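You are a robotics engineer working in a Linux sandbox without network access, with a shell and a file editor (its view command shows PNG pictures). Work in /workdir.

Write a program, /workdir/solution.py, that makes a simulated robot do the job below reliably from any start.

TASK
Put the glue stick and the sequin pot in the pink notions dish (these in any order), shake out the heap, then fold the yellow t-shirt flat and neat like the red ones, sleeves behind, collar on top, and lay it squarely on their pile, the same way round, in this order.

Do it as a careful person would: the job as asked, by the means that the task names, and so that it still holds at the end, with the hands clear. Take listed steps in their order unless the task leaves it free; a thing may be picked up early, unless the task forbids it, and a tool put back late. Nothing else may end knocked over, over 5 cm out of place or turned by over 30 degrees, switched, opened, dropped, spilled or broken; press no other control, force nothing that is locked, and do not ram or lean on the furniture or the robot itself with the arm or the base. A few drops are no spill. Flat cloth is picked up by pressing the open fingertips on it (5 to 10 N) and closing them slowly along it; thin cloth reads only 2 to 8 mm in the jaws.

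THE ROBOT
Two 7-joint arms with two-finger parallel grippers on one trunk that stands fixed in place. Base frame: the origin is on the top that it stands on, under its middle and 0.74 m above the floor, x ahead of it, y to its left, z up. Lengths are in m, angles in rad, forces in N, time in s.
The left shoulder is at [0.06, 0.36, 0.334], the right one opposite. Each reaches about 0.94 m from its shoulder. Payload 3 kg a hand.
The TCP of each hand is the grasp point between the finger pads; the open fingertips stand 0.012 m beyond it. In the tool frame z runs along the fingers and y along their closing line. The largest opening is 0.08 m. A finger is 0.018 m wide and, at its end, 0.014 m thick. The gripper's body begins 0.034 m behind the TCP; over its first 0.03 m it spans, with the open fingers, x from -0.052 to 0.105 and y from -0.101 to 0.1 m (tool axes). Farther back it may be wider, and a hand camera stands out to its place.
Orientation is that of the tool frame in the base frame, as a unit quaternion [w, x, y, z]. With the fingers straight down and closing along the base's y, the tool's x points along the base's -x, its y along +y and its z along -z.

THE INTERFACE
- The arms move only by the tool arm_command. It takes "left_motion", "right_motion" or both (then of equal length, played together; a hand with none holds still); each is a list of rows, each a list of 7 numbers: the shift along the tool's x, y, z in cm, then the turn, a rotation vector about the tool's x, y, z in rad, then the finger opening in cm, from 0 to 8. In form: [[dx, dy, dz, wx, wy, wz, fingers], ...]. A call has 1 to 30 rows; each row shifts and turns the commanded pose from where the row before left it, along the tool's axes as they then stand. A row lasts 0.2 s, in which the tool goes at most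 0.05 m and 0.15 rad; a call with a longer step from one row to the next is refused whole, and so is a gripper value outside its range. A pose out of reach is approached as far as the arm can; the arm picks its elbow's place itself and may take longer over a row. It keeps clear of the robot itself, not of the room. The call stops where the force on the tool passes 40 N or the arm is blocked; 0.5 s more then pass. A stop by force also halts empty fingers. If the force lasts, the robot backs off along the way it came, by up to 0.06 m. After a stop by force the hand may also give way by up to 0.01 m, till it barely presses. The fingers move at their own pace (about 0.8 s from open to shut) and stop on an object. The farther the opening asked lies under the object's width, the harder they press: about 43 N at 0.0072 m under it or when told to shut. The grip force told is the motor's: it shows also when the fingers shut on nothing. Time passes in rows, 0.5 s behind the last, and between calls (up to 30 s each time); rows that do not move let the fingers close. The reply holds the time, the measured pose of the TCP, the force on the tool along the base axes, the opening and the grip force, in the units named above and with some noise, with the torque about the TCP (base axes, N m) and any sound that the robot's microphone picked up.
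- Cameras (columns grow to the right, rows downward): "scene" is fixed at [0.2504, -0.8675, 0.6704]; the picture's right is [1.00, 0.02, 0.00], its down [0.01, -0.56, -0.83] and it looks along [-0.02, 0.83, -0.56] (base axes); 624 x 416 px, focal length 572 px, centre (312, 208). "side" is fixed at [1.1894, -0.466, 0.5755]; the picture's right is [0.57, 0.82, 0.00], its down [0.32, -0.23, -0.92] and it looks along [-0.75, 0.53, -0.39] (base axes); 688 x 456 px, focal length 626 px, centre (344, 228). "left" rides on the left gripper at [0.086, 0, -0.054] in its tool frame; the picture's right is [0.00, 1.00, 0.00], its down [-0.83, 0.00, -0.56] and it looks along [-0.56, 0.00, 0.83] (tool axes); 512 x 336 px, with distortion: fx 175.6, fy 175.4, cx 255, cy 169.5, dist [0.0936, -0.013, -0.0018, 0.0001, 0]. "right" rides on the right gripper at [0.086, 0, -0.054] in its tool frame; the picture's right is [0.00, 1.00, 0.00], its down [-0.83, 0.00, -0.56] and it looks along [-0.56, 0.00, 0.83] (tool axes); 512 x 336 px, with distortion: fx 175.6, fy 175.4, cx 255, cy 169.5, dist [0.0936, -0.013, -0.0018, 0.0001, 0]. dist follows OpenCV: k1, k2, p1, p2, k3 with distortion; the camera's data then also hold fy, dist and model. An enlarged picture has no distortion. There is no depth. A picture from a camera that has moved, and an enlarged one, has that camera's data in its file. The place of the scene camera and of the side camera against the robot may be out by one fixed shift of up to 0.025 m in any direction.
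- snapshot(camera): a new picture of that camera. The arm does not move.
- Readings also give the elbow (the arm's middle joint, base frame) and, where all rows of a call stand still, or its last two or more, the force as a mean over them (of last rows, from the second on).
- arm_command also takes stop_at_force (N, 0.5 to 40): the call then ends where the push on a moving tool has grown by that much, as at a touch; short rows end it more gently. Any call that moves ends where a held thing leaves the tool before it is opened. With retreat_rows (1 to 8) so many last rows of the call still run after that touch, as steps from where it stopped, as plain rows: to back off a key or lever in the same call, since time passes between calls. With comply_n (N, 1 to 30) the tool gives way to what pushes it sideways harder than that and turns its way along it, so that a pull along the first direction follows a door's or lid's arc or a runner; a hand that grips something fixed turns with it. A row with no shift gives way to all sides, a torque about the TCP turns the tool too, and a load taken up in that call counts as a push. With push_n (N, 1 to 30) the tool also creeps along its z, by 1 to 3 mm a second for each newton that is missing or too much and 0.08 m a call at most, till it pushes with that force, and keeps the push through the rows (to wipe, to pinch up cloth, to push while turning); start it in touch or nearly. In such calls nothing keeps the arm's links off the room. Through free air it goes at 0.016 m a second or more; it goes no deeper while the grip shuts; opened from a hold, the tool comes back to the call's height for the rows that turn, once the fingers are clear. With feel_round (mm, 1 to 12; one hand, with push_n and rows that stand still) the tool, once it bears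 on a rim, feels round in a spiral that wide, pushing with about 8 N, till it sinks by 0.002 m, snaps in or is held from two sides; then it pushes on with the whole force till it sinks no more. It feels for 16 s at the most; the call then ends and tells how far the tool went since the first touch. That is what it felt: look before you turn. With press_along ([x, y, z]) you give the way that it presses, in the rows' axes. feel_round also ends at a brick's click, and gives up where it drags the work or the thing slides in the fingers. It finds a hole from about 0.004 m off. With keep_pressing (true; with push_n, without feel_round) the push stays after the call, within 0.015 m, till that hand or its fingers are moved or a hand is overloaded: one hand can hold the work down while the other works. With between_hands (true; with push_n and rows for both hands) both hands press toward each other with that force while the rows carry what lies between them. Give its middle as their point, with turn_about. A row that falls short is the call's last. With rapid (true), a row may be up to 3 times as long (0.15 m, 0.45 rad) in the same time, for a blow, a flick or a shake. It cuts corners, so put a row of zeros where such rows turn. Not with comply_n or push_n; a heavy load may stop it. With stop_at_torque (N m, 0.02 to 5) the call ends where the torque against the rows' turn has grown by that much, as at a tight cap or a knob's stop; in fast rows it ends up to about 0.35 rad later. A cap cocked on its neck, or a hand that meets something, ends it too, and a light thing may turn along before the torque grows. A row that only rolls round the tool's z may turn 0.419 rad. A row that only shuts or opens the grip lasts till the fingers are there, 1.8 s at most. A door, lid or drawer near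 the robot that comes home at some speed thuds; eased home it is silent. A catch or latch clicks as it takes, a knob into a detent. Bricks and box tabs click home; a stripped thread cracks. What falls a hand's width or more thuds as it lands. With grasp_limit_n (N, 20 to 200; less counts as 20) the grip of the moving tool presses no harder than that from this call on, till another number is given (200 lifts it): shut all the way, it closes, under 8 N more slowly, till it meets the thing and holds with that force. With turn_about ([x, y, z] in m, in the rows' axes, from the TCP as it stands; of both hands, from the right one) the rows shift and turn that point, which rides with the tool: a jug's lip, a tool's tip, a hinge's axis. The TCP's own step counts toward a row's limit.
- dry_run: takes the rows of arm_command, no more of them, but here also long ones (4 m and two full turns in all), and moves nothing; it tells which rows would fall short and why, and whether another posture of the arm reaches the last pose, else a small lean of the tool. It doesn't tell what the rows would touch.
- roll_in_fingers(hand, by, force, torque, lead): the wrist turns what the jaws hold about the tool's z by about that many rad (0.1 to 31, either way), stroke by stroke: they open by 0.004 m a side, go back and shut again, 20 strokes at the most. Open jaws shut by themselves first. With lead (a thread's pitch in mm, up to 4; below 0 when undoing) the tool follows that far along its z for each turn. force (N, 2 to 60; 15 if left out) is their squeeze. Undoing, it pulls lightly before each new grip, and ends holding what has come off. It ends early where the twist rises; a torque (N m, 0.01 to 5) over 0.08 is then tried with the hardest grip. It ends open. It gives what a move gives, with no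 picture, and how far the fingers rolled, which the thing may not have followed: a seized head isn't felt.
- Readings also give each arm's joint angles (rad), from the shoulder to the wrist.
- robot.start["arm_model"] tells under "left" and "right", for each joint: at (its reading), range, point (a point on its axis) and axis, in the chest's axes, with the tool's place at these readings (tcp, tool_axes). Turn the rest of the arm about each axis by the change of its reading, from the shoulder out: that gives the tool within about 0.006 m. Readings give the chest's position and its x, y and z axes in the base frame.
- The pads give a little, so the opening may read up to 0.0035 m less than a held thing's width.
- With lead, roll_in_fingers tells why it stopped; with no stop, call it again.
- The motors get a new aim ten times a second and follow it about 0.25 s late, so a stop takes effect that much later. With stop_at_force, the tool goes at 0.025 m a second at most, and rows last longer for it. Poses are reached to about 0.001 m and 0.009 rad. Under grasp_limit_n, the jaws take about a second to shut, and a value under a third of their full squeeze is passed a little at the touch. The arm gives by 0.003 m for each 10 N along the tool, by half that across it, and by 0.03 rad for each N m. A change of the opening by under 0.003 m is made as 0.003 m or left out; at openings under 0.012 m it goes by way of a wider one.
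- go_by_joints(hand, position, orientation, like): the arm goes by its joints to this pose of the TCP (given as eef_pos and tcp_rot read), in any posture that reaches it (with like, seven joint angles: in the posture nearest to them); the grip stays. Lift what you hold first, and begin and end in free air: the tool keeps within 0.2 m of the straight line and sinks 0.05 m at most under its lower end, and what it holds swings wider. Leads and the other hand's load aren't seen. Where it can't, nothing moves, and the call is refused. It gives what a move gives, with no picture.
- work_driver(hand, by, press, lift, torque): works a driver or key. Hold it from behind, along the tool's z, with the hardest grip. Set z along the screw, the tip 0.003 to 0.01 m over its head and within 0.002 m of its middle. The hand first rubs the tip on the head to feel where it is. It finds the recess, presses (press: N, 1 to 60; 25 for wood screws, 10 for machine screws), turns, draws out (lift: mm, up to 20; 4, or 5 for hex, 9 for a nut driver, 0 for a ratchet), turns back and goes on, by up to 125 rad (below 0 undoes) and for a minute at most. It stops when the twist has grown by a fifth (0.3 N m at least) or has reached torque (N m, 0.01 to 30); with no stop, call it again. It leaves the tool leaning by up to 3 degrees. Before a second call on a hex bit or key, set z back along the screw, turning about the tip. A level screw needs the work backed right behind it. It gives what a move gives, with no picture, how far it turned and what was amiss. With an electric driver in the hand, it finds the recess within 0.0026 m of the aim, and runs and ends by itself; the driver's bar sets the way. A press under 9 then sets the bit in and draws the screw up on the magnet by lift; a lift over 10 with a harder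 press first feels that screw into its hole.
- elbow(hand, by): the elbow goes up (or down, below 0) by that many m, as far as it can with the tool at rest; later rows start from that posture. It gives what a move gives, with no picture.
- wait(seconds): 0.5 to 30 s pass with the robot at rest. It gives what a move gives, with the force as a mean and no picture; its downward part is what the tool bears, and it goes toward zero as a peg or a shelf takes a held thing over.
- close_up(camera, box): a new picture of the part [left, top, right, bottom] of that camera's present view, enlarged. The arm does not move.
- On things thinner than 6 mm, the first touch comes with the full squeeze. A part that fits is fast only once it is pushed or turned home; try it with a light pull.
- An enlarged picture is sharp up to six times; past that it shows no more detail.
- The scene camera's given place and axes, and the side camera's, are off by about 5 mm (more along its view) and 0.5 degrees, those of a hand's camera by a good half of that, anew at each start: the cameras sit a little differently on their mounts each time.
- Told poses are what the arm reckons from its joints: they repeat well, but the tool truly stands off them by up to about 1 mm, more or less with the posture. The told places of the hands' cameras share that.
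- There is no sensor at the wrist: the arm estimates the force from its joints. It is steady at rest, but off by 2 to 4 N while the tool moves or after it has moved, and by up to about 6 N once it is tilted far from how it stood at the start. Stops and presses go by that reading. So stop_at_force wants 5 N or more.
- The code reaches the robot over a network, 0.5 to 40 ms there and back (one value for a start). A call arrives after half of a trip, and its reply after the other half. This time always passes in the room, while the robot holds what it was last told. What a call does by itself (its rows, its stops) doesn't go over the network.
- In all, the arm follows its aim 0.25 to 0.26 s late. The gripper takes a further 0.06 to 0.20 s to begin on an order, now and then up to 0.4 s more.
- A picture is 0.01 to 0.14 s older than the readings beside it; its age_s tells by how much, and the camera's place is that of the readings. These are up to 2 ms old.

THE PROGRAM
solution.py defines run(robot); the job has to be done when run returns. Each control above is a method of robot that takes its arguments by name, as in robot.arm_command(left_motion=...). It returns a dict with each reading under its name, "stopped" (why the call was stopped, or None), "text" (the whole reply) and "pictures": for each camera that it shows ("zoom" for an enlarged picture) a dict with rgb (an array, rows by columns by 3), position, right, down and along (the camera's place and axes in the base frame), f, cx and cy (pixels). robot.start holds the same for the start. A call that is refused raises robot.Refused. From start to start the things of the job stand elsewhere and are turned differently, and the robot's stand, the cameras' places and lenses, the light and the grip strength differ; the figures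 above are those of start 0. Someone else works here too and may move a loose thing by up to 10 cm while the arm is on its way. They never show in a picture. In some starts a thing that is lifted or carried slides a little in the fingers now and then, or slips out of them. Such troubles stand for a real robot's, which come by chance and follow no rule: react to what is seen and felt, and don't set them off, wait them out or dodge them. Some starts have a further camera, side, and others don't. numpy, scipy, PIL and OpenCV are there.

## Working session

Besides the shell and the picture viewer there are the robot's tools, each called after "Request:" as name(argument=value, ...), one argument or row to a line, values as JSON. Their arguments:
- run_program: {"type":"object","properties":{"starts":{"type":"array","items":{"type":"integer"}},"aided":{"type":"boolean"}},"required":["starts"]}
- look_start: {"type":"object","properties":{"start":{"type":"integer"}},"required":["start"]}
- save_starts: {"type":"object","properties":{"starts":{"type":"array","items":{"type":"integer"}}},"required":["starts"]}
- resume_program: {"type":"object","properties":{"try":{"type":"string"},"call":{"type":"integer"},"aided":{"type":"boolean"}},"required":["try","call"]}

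Start 0 reads:
time: 0.0
left_eef_pos: [0.5573, 0.2356, 0.2866]
left_tcp_rot: [0.0, 0.0, 1.0, 0.0]
left_wrist_force: [0.0, 0.0, 0.0]
left_moment: [0.0, 0.0, 0.0]
left_finger_gap: 0.08
left_grasp_force: 0.1
left_joint angles: [0.147, -0.052, 0.098, 2.253, 0.007, 0.939, 0.241]
left_elbow: [0.1239, 0.342, 0.654]
right_eef_pos: [0.5601, -0.2054, 0.3047]
right_tcp_rot: [0.0, 0.0, 1.0, 0.0]
right_wrist_force: [0.0, 0.0, 0.0]
right_moment: [0.0, 0.0, 0.0]
right_finger_gap: 0.08
right_grasp_force: 0.0
right_joint angles: [0.202, -0.044, 0.098, 2.194, 0.005, 0.991, 0.297]
right_elbow: [0.1249, -0.338, 0.6529]
chest position: [0.0001, 0.0001, 0.3342]
chest axes: [[1.0, 0.0, 0.0], [0.0, 1.0, 0.0], [0.0, 0.0, 1.0]]
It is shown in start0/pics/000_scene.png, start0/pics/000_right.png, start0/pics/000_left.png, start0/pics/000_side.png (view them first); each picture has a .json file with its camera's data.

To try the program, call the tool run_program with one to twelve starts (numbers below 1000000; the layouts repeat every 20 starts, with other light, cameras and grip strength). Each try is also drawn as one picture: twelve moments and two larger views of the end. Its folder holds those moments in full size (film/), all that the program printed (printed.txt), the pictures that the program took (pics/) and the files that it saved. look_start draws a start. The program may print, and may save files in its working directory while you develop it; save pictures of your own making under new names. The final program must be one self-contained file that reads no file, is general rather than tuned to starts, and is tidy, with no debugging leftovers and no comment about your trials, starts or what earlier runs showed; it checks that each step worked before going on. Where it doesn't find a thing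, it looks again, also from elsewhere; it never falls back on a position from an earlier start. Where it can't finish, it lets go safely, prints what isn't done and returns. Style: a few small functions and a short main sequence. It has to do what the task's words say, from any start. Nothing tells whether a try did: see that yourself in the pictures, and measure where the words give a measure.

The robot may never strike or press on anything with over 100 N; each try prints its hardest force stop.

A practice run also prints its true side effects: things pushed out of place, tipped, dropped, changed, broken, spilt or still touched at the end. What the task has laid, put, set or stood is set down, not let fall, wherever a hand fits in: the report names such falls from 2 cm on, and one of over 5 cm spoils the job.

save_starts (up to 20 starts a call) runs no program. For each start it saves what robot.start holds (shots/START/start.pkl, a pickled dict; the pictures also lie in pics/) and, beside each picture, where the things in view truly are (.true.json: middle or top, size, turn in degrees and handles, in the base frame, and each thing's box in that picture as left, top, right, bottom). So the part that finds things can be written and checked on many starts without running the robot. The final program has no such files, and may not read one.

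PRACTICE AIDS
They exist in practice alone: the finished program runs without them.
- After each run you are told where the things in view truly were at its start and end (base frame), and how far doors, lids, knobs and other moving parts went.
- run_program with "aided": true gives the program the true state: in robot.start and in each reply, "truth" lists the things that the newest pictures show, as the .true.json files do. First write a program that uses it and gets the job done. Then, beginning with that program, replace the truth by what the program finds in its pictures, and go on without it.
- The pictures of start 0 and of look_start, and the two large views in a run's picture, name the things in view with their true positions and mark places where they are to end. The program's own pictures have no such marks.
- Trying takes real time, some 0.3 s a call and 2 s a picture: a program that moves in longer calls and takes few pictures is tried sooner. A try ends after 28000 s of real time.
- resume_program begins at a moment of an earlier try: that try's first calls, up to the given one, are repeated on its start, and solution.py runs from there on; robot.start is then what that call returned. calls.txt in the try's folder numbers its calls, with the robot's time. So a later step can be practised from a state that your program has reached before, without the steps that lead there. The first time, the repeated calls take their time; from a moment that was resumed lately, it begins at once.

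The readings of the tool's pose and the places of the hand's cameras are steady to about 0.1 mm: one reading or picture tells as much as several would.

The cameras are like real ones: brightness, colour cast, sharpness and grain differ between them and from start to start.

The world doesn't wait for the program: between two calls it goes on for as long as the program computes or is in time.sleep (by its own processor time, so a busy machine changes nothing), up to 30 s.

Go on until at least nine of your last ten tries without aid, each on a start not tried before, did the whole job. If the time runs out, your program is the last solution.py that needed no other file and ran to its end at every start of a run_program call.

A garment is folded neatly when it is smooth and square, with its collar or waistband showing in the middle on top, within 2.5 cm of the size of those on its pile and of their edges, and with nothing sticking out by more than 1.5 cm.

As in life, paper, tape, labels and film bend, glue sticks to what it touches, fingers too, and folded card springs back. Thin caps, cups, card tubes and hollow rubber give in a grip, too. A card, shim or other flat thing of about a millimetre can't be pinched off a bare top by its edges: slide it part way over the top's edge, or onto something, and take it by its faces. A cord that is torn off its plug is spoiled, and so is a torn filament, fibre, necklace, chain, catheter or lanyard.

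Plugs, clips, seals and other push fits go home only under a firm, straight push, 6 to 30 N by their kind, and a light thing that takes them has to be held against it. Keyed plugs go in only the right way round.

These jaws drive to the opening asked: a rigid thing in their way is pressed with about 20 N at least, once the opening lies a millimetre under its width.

```bash
cd /workdir; ls -laR . | head -50; nproc; free -g; python3 -c "import numpy, scipy, cv2, PIL; print(numpy.__version__, scipy.__version__, cv2.__version__, PIL.__version__)"; for f in start0/pics/*.json; do echo $f; cat $f; echo; done
```

```text
.:
total 16
drwxr-xr-x  4 agent agent 4096 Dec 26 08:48 .
drwxr-xr-x 22 root  root  4096 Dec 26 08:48 ..
drwxr-xr-x  2 agent agent 4096 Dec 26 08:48 pics
drwxr-xr-x  3 agent agent 4096 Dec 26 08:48 start0

./pics:
total 8
drwxr-xr-x 2 agent agent 4096 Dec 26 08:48 .
drwxr-xr-x 4 agent agent 4096 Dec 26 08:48 ..

./start0:
total 12
drwxr-xr-x 3 agent agent 4096 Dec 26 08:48 .
drwxr-xr-x 4 agent agent 4096 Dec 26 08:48 ..
drwxr-xr-x 2 agent agent 4096 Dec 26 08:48 pics

./start0/pics:
total 1504
drwxr-xr-x 2 agent agent   4096 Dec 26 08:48 .
drwxr-xr-x 3 agent agent   4096 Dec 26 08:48 ..
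-rw-r--r-- 1 agent agent    270 Jan  1  1970 000_left.json
-rw-r--r-- 1 agent agent 258262 Jan  1  1970 000_left.png
-rw-r--r-- 1 agent agent    276 Jan  1  1970 000_right.json
-rw-r--r-- 1 agent agent 242847 Jan  1  1970 000_right.png
-rw-r--r-- 1 agent agent    198 Jan  1  1970 000_scene.json
-rw-r--r-- 1 agent agent 443211 Jan  1  1970 000_scene.png
-rw-r--r-- 1 agent agent    195 Jan  1  1970 000_side.json
-rw-r--r-- 1 agent agent 558292 Jan  1  1970 000_side.png
2
               total        used        free      shared  buff/cache   available
Mem:               3           0           3           0           0           3
Swap:              0           0           0
2.3.5 1.16.1 4.12.0 12.3.0
start0/pics/000_left.json
{"position": [0.4711, 0.2356, 0.3407], "right": [0.0001, 1.0, 0.0002], "down": [0.827, -0.0002, 0.5622], "along": [0.5622, 0.0002, -0.827], "f": 175.6, "cx": 255.0, "cy": 169.5, "fy": 175.4, "dist": [0.0936, -0.013, -0.0018, 0.0001, 0], "model": "radial", "age_s": 0.09}
start0/pics/000_right.json
{"position": [0.4733, -0.2064, 0.3591], "right": [0.0006, 1.0, -0.0001], "down": [0.8271, -0.0004, 0.5622], "along": [0.5622, -0.0004, -0.8271], "f": 175.6, "cx": 255.0, "cy": 169.5, "fy": 175.4, "dist": [0.0936, -0.013, -0.0018, 0.0001, 0], "model": "radial", "age_s": 0.086}
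start0/pics/000_scene.json
{"position": [0.2504, -0.8675, 0.6704], "right": [0.9997, 0.0234, 0.0], "down": [0.0132, -0.5626, -0.8266], "along": [-0.0194, 0.8264, -0.5628], "f": 571.5, "cx": 312.0, "cy": 208.0, "age_s": 0.078}
start0/pics/000_side.json
{"position": [1.1894, -0.466, 0.5755], "right": [0.573, 0.8196, 0.0], "down": [0.3231, -0.2258, -0.919], "along": [-0.7532, 0.5266, -0.3942], "f": 626.4, "cx": 344.0, "cy": 228.0, "age_s": 0.083}
```

View /workdir/start0/pics/000_scene.png

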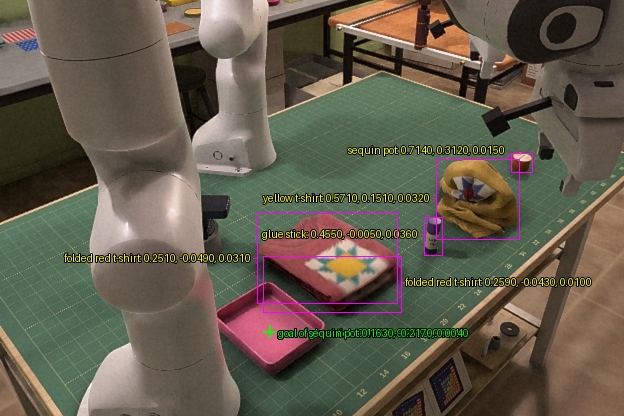

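View /workdir/start0/pics/000_side.png

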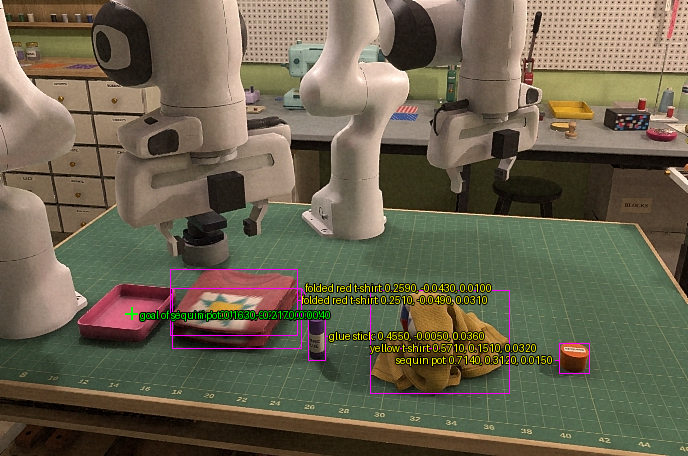

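View /workdir/start0/pics/000_left.png

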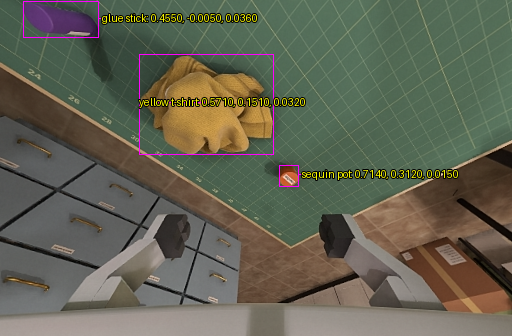

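View /workdir/start0/pics/000_right.png

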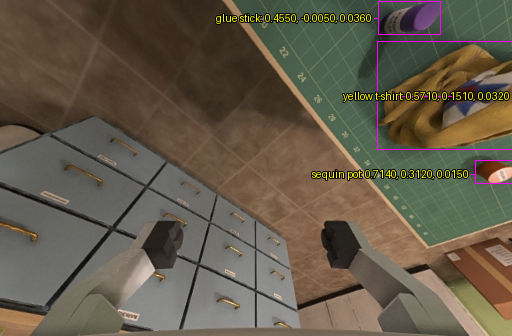

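Request:
save_starts(
  starts=[0,1,2,3,4,5,6,7,8,9,10,11,12,13,14,15,16,17,18,19],
)

```text
shots/0: start.pkl, pics/000_scene.true.json, pics/000_right.true.json, pics/000_left.true.json, pics/000_side.true.json
shots/1: start.pkl, pics/000_scene.true.json, pics/000_right.true.json, pics/000_left.true.json, pics/000_side.true.json
shots/2: start.pkl, pics/000_scene.true.json, pics/000_right.true.json, pics/000_left.true.json, pics/000_side.true.json
shots/3: start.pkl, pics/000_scene.true.json, pics/000_right.true.json, pics/000_left.true.json, pics/000_side.true.json
shots/4: start.pkl, pics/000_scene.true.json, pics/000_right.true.json, pics/000_left.true.json, pics/000_side.true.json
shots/5: start.pkl, pics/000_scene.true.json, pics/000_right.true.json, pics/000_left.true.json, pics/000_side.true.json
shots/6: start.pkl, pics/000_scene.true.json, pics/000_right.true.json, pics/000_left.true.json, pics/000_side.true.json
shots/7: start.pkl, pics/000_scene.true.json, pics/000_right.true.json, pics/000_left.true.json, pics/000_side.true.json
shots/8: start.pkl, pics/000_scene.true.json, pics/000_right.true.json, pics/000_left.true.json, pics/000_side.true.json
shots/9: start.pkl, pics/000_scene.true.json, pics/000_right.true.json, pics/000_left.true.json, pics/000_side.true.json
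shots/10: start.pkl, pics/000_scene.true.json, pics/000_right.true.json, pics/000_left.true.json, pics/000_side.true.json
shots/11: start.pkl, pics/000_scene.true.json, pics/000_right.true.json, pics/000_left.true.json, pics/000_side.true.json
shots/12: start.pkl, pics/000_scene.true.json, pics/000_right.true.json, pics/000_left.true.json, pics/000_side.true.json
shots/13: start.pkl, pics/000_scene.true.json, pics/000_right.true.json, pics/000_left.true.json, pics/000_side.true.json
shots/14: start.pkl, pics/000_scene.true.json, pics/000_right.true.json, pics/000_left.true.json, pics/000_side.true.json
shots/15: start.pkl, pics/000_scene.true.json, pics/000_right.true.json, pics/000_left.true.json, pics/000_side.true.json
shots/16: start.pkl, pics/000_scene.true.json, pics/000_right.true.json, pics/000_left.true.json, pics/000_side.true.json
shots/17: start.pkl, pics/000_scene.true.json, pics/000_right.true.json, pics/000_left.true.json, pics/000_side.true.json
shots/18: start.pkl, pics/000_scene.true.json, pics/000_right.true.json, pics/000_left.true.json, pics/000_side.true.json
shots/19: start.pkl, pics/000_scene.true.json, pics/000_right.true.json, pics/000_left.true.json, pics/000_side.true.json
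```

Request:
look_start(
  start=1,
)

```text
time: 0.0
left_eef_pos: [0.5078, 0.8357, 0.3111]
left_tcp_rot: [0.0, 0.0, 1.0, 0.0]
left_wrist_force: [0.0, 0.0, 0.0]
left_moment: [0.0, 0.0, 0.0]
left_finger_gap: 0.0799
left_grasp_force: 0.0
left_joint angles: [-1.344, 0.4, 0.618, 1.665, -0.25, 1.157, -0.661]
left_elbow: [0.1478, 0.529, 0.599]
right_eef_pos: [0.5025, -0.1336, 0.2677]
right_tcp_rot: [0.0, 0.0, 1.0, 0.0]
right_wrist_force: [0.0, 0.0, 0.0]
right_moment: [0.0, 0.0, 0.0]
right_finger_gap: 0.0799
right_grasp_force: 0.2
right_joint angles: [0.38, -0.07, 0.093, 2.33, 0.009, 0.883, 0.466]
right_elbow: [0.1131, -0.331, 0.655]
chest position: [0.0001, -0.0001, 0.334]
chest axes: [[1.0, -0.0002, 0.0], [0.0002, 1.0, 0.0], [0.0, 0.0, 1.0]]
pictures: runs/002_start1/pics/000_scene.png, runs/002_start1/pics/000_right.png, runs/002_start1/pics/000_left.png, runs/002_start1/pics/000_side.png
```

```bash
cd /workdir; ls shots/0 shots/0/pics; cat shots/0/pics/000_scene.true.json; echo; python3 -c "
import pickle
s=pickle.load(open('shots/0/start.pkl','rb'))
for k,v in s.items():
    if k=='pictures':
        for c,p in v.items(): print(c,{a:(b if a!='rgb' else b.shape) for a,b in p.items()})
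    else: print(k,v)
"
```

```text
shots/0:
pics
start.pkl

shots/0/pics:
000_left.json
000_left.png
000_left.true.json
000_right.json
000_right.png
000_right.true.json
000_scene.json
000_scene.png
000_scene.true.json
000_side.json
000_side.png
000_side.true.json
{"time_s": 0.0, "things": [{"name": "glue stick", "centre": [0.455, -0.005, 0.036], "size": [0.025, 0.025, 0.072], "yaw": 21.0, "tilt": 0, "foot_top_z": [0.0, 0.072], "box": [424, 217, 442, 255]}, {"name": "pink notions dish", "top": [0.163, -0.217, 0.004], "size": [0.108, 0.138], "yaw": 44.0}, {"name": "sequin pot", "centre": [0.714, 0.312, 0.015], "size": [0.042, 0.042, 0.03], "yaw": 46.0, "tilt": 0, "foot_top_z": [0.0, 0.03], "box": [511, 153, 532, 172]}, {"name": "yellow t-shirt", "centre": [0.571, 0.151, 0.032], "corners": [[0.533, 0.252, 0.002], [0.551, 0.031, 0.004], [0.606, 0.044, 0.003], [0.621, 0.268, 0.008]], "top_z": 0.111, "own_corners": [[0.63, 0.099, 0.001], [0.573, 0.143, 0.001], [0.606, 0.256, 0.001], [0.556, 0.058, 0.001]], "lies_open": 0.21, "neck": [0.528, 0.226, 0.005], "box": [436, 159, 519, 239]}, {"name": "folded red t-shirt", "centre": [0.251, -0.049, 0.031], "size": [0.189, 0.229, 0.021], "yaw": 44.0, "tilt": 0, "foot_top_z": [0.021, 0.042], "box": [257, 213, 397, 303]}, {"name": "folded red t-shirt", "centre": [0.259, -0.043, 0.01], "size": [0.189, 0.229, 0.021], "yaw": 42.0, "tilt": 0, "foot_top_z": [-0.002, 0.022], "box": [263, 256, 401, 312]}]}
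stopped None
text time: 0.0
left_eef_pos: [0.5573, 0.2356, 0.2866]
left_tcp_rot: [0.0, 0.0, 1.0, 0.0]
left_wrist_force: [0.0, 0.0, 0.0]
left_moment: [0.0, 0.0, 0.0]
left_finger_gap: 0.08
left_grasp_force: 0.1
left_joint angles: [0.147, -0.052, 0.098, 2.253, 0.007, 0.939, 0.241]
left_elbow: [0.1239, 0.342, 0.654]
right_eef_pos: [0.5601, -0.2054, 0.3047]
right_tcp_rot: [0.0, 0.0, 1.0, 0.0]
right_wrist_force: [0.0, 0.0, 0.0]
right_moment: [0.0, 0.0, 0.0]
right_finger_gap: 0.08
right_grasp_force: 0.0
right_joint angles: [0.202, -0.044, 0.098, 2.194, 0.005, 0.991, 0.297]
right_elbow: [0.1249, -0.338, 0.6529]
chest position: [0.0001, 0.0001, 0.3342]
chest axes: [[1.0, 0.0, 0.0], [0.0, 1.0, 0.0], [0.0, 0.0, 1.0]]
time 0.0
left_eef_pos [0.5573, 0.2356, 0.2866]
left_tcp_rot [0.0, 0.0, 1.0, 0.0]
left_wrist_force [0.0, 0.0, 0.0]
left_moment [0.0, 0.0, 0.0]
left_finger_gap 0.08
left_grasp_force 0.1
left_joint angles [0.147, -0.052, 0.098, 2.253, 0.007, 0.939, 0.241]
left_elbow [0.1239, 0.342, 0.654]
right_eef_pos [0.5601, -0.2054, 0.3047]
right_tcp_rot [0.0, 0.0, 1.0, 0.0]
right_wrist_force [0.0, 0.0, 0.0]
right_moment [0.0, 0.0, 0.0]
right_finger_gap 0.08
right_grasp_force 0.0
right_joint angles [0.202, -0.044, 0.098, 2.194, 0.005, 0.991, 0.297]
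right_elbow [0.1249, -0.338, 0.6529]
chest position [0.0001, 0.0001, 0.3342]
chest axes [[1.0, 0.0, 0.0], [0.0, 1.0, 0.0], [0.0, 0.0, 1.0]]
scene {'position': array([ 0.2504, -0.8675,  0.6704]), 'right': array([0.9997, 0.0234, 0.    ]), 'down': array([ 0.0132, -0.5626, -0.8266]), 'along': array([-0.0194,  0.8264, -0.5628]), 'f': 571.5, 'cx': 312.0, 'cy': 208.0, 'age_s': 0.078, 'rgb': (416, 624, 3)}
right {'position': array([ 0.4733, -0.2064,  0.3591]), 'right': array([ 6.e-04,  1.e+00, -1.e-04]), 'down': array([ 8.271e-01, -4.000e-04,  5.622e-01]), 'along': array([ 5.622e-01, -4.000e-04, -8.271e-01]), 'f': 175.6, 'cx': 255.0, 'cy': 169.5, 'fy': 175.4, 'dist': array([ 0.0936, -0.013 , -0.0018,  0.0001,  0.    ]), 'model': 'radial', 'age_s': 0.086, 'rgb': (336, 512, 3)}
left {'position': array([0.4711, 0.2356, 0.3407]), 'right': array([1.e-04, 1.e+00, 2.e-04]), 'down': array([ 8.270e-01, -2.000e-04,  5.622e-01]), 'along': array([ 5.622e-01,  2.000e-04, -8.270e-01]), 'f': 175.6, 'cx': 255.0, 'cy': 169.5, 'fy': 175.4, 'dist': array([ 0.0936, -0.013 , -0.0018,  0.0001,  0.    ]), 'model': 'radial', 'age_s': 0.09, 'rgb': (336, 512, 3)}
side {'position': array([ 1.1894, -0.466 ,  0.5755]), 'right': array([0.573 , 0.8196, 0.    ]), 'down': array([ 0.3231, -0.2258, -0.919 ]), 'along': array([-0.7532,  0.5266, -0.3942]), 'f': 626.4, 'cx': 344.0, 'cy': 228.0, 'age_s': 0.083, 'rgb': (456, 688, 3)}
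arm_model {'left': {'at': [0.14608, -0.05166, 0.09844, 2.25374, 0.00628, 0.93934, 0.24103], 'range': [[-2.86234, 2.86234], [-1.72788, 1.72788], [-2.86234, 2.86234], [0.10472, 3.03687], [-2.86234, 2.86234], [-0.57596, 3.12414], [-3.64774, 2.07694]], 'point': [[0.06, 0.36, 0.0], [0.06, 0.36, 0.0], [0.0439, 0.3624, 0.3156], [0.1238, 0.3424, 0.3198], [0.472, 0.2565, 0.1597], [0.472, 0.2565, 0.1597], [0.5574, 0.2355, 0.0527]], 'axis': [[0.0, 0.0, -1.0], [0.1455, 0.9894, 0.0], [0.051, -0.0075, -0.9987], [0.2419, 0.9703, 0.0051], [-0.7838, 0.1923, 0.5905], [0.2383, 0.9712, 0.0], [0.0001, 0.0, 1.0]], 'slides': [False, False, False, False, False, False, False], 'tcp': [0.5574, 0.2355, -0.0473], 'tool_axes': [[-1.0, -0.0005, 0.0001], [-0.0005, 1.0, 0.0], [-0.0001, 0.0, -1.0]]}, 'right': {'at': [0.20193, -0.04328, 0.09721, 2.19388, 0.00489, 0.99065, 0.29618], 'range': [[-2.86234, 2.86234], [-1.72788, 1.72788], [-2.86234, 2.86234], [0.10472, 3.03687], [-2.86234, 2.86234], [-0.57596, 3.12414], [-3.64774, 2.07694]], 'point': [[0.06, -0.36, 0.0], [0.06, -0.36, 0.0], [0.0466, -0.3627, 0.3157], [0.1254, -0.3384, 0.3193], [0.4757, -0.2311, 0.1778], [0.4757, -0.2311, 0.1778], [0.5599, -0.2054, 0.0708]], 'axis': [[0.0, 0.0, 1.0], [-0.2005, 0.9797, 0.0], [-0.0423, -0.0087, 0.9991], [-0.2946, 0.9556, -0.0042], [0.8, 0.2442, -0.5481], [-0.292, 0.9564, -0.0001], [0.0, -0.0001, -1.0]], 'slides': [False, False, False, False, False, False, False], 'tcp': [0.5599, -0.2054, -0.0292], 'tool_axes': [[-1.0, -0.0002, 0.0], [-0.0002, 1.0, -0.0001], [0.0, -0.0001, -1.0]]}}
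```

```bash
cd /workdir; mkdir -p dev/out; cat > dev/mont.py <<'E'
import pickle, numpy as np, cv2, sys
def mont(ims, cols):
    h=max(i.shape[0] for i in ims); w=max(i.shape[1] for i in ims)
    rows=(len(ims)+cols-1)//cols
    M=np.zeros((rows*h,cols*w,3),np.uint8)
    for k,i in enumerate(ims):
        r,c=divmod(k,cols); M[r*h:r*h+i.shape[0],c*w:c*w+i.shape[1]]=i
    return M
if __name__=='__main__':
  for cam in ['scene','side','left','right']:
    for part in range(2):
        ims=[]
        for s in range(part*10,part*10+10):
            st=pickle.load(open(f'shots/{s}/start.pkl','rb'))
            if cam not in st['pictures']: continue
            im=st['pictures'][cam]['rgb'][:,:,::-1].copy()
            cv2.putText(im,str(s),(5,25),0,0.8,(0,255,255),2)
            ims.append(im)
        cv2.imwrite(f'dev/out/{cam}{part}.png',mont(ims,3))
E
python3 dev/mont.py; python3 - <<'E'
import json,pickle,glob
for s in range(20):
    st=pickle.load(open(f'/workdir/shots/{s}/start.pkl','rb'))
    print(s,list(st['pictures']),st['left_eef_pos'],st['right_eef_pos'],st['chest position'], {c:(p['rgb'].shape[:2],p['f']) for c,p in st['pictures'].items()})
E
```

```text
0 ['scene', 'right', 'left', 'side'] [0.5573, 0.2356, 0.2866] [0.5601, -0.2054, 0.3047] [0.0001, 0.0001, 0.3342] {'scene': ((416, 624), 571.5), 'right': ((336, 512), 175.6), 'left': ((336, 512), 175.6), 'side': ((456, 688), 626.4)}
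1 ['scene', 'right', 'left', 'side'] [0.5078, 0.8357, 0.3111] [0.5025, -0.1336, 0.2677] [0.0001, -0.0001, 0.334] {'scene': ((416, 624), 418.1), 'right': ((336, 512), 175.6), 'left': ((336, 512), 175.6), 'side': ((456, 688), 541.2)}
2 ['scene', 'right', 'left', 'side'] [0.5709, 0.3387, 0.367] [0.6442, -0.2646, 0.3251] [0.0, -0.0002, 0.3339] {'scene': ((416, 624), 367.3), 'right': ((336, 512), 175.6), 'left': ((336, 512), 175.6), 'side': ((456, 688), 626.4)}
3 ['scene', 'right', 'left', 'side'] [0.5932, 0.356, 0.2892] [0.5785, -0.1585, 0.309] [0.0001, -0.0, 0.334] {'scene': ((416, 624), 571.5), 'right': ((336, 512), 175.6), 'left': ((336, 512), 175.6), 'side': ((456, 688), 599.7)}
4 ['scene', 'right', 'left', 'side'] [0.5732, 0.3499, 0.2644] [0.5019, -0.1769, 0.3629] [0.0001, 0.0002, 0.3341] {'scene': ((416, 624), 571.5), 'right': ((336, 512), 175.6), 'left': ((336, 512), 175.6), 'side': ((456, 688), 626.4)}
5 ['scene', 'right', 'left', 'side'] [0.5093, 0.834, 0.321] [0.5116, -0.1793, 0.3078] [-0.0, 0.0001, 0.3341] {'scene': ((416, 624), 444.4), 'right': ((336, 512), 175.6), 'left': ((336, 512), 175.6), 'side': ((456, 688), 536.5)}
6 ['scene', 'right', 'left', 'side'] [0.4488, 0.4972, 0.3518] [0.6384, -0.0611, 0.3038] [-0.0, 0.0, 0.3341] {'scene': ((416, 624), 396.0), 'right': ((336, 512), 175.6), 'left': ((336, 512), 175.6), 'side': ((456, 688), 553.4)}
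7 ['scene', 'right', 'left', 'side'] [0.5105, 0.8336, 0.284] [0.5116, -0.1402, 0.2704] [-0.0, -0.0, 0.3341] {'scene': ((416, 624), 571.5), 'right': ((336, 512), 175.6), 'left': ((336, 512), 175.6), 'side': ((456, 688), 572.9)}
8 ['scene', 'right', 'left', 'side'] [0.5476, 0.3221, 0.2765] [0.5076, -0.1631, 0.307] [0.0001, -0.0002, 0.3339] {'scene': ((416, 624), 503.9), 'right': ((336, 512), 175.6), 'left': ((336, 512), 175.6), 'side': ((456, 688), 551.8)}
9 ['scene', 'right', 'left', 'side'] [0.5646, 0.3025, 0.3478] [0.6618, -0.1977, 0.3052] [-0.0001, 0.0001, 0.3341] {'scene': ((416, 624), 452.3), 'right': ((336, 512), 175.6), 'left': ((336, 512), 175.6), 'side': ((456, 688), 626.4)}
10 ['scene', 'right', 'left', 'side'] [0.6069, 0.2724, 0.3718] [0.6948, -0.3608, 0.2414] [-0.0001, -0.0001, 0.3341] {'scene': ((416, 624), 536.8), 'right': ((336, 512), 175.6), 'left': ((336, 512), 175.6), 'side': ((456, 688), 503.8)}
11 ['scene', 'right', 'left', 'side'] [0.619, 0.2924, 0.3141] [0.6178, -0.2332, 0.2977] [0.0, 0.0001, 0.3339] {'scene': ((416, 624), 353.4), 'right': ((336, 512), 175.6), 'left': ((336, 512), 175.6), 'side': ((456, 688), 626.4)}
12 ['scene', 'right', 'left', 'side'] [0.5488, 0.3393, 0.3593] [0.6274, -0.1911, 0.3371] [0.0002, 0.0, 0.334] {'scene': ((416, 624), 550.2), 'right': ((336, 512), 175.6), 'left': ((336, 512), 175.6), 'side': ((456, 688), 528.7)}
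13 ['scene', 'right', 'left', 'side'] [0.6251, 0.2881, 0.3039] [0.6277, -0.2863, 0.3336] [-0.0001, -0.0001, 0.3339] {'scene': ((416, 624), 571.5), 'right': ((336, 512), 175.6), 'left': ((336, 512), 175.6), 'side': ((456, 688), 626.4)}
14 ['scene', 'right', 'left', 'side'] [0.5065, 0.8364, 0.2665] [0.5687, -0.1588, 0.3567] [-0.0001, 0.0001, 0.334] {'scene': ((416, 624), 571.5), 'right': ((336, 512), 175.6), 'left': ((336, 512), 175.6), 'side': ((456, 688), 506.4)}
15 ['scene', 'right', 'left', 'side'] [0.5097, 0.834, 0.2784] [0.6389, -0.2266, 0.343] [-0.0002, -0.0001, 0.3339] {'scene': ((416, 624), 571.5), 'right': ((336, 512), 175.6), 'left': ((336, 512), 175.6), 'side': ((456, 688), 626.4)}
16 ['scene', 'right', 'left', 'side'] [0.5213, 0.3064, 0.339] [0.5292, -0.1502, 0.3668] [-0.0001, -0.0002, 0.3341] {'scene': ((416, 624), 337.6), 'right': ((336, 512), 175.6), 'left': ((336, 512), 175.6), 'side': ((456, 688), 616.0)}
17 ['scene', 'right', 'left', 'side'] [0.5421, 0.2174, 0.2769] [0.694, -0.3594, 0.2758] [0.0001, -0.0001, 0.334] {'scene': ((416, 624), 387.7), 'right': ((336, 512), 175.6), 'left': ((336, 512), 175.6), 'side': ((456, 688), 626.4)}
18 ['scene', 'right', 'left', 'side'] [0.4813, 0.4686, 0.2924] [0.4836, -0.0387, 0.3716] [-0.0001, 0.0001, 0.3339] {'scene': ((416, 624), 571.5), 'right': ((336, 512), 175.6), 'left': ((336, 512), 175.6), 'side': ((456, 688), 582.6)}
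19 ['scene', 'right', 'left', 'side'] [0.5755, 0.3213, 0.2705] [0.5035, -0.1497, 0.3169] [-0.0001, 0.0001, 0.3339] {'scene': ((416, 624), 353.7), 'right': ((336, 512), 175.6), 'left': ((336, 512), 175.6), 'side': ((456, 688), 626.4)}
```

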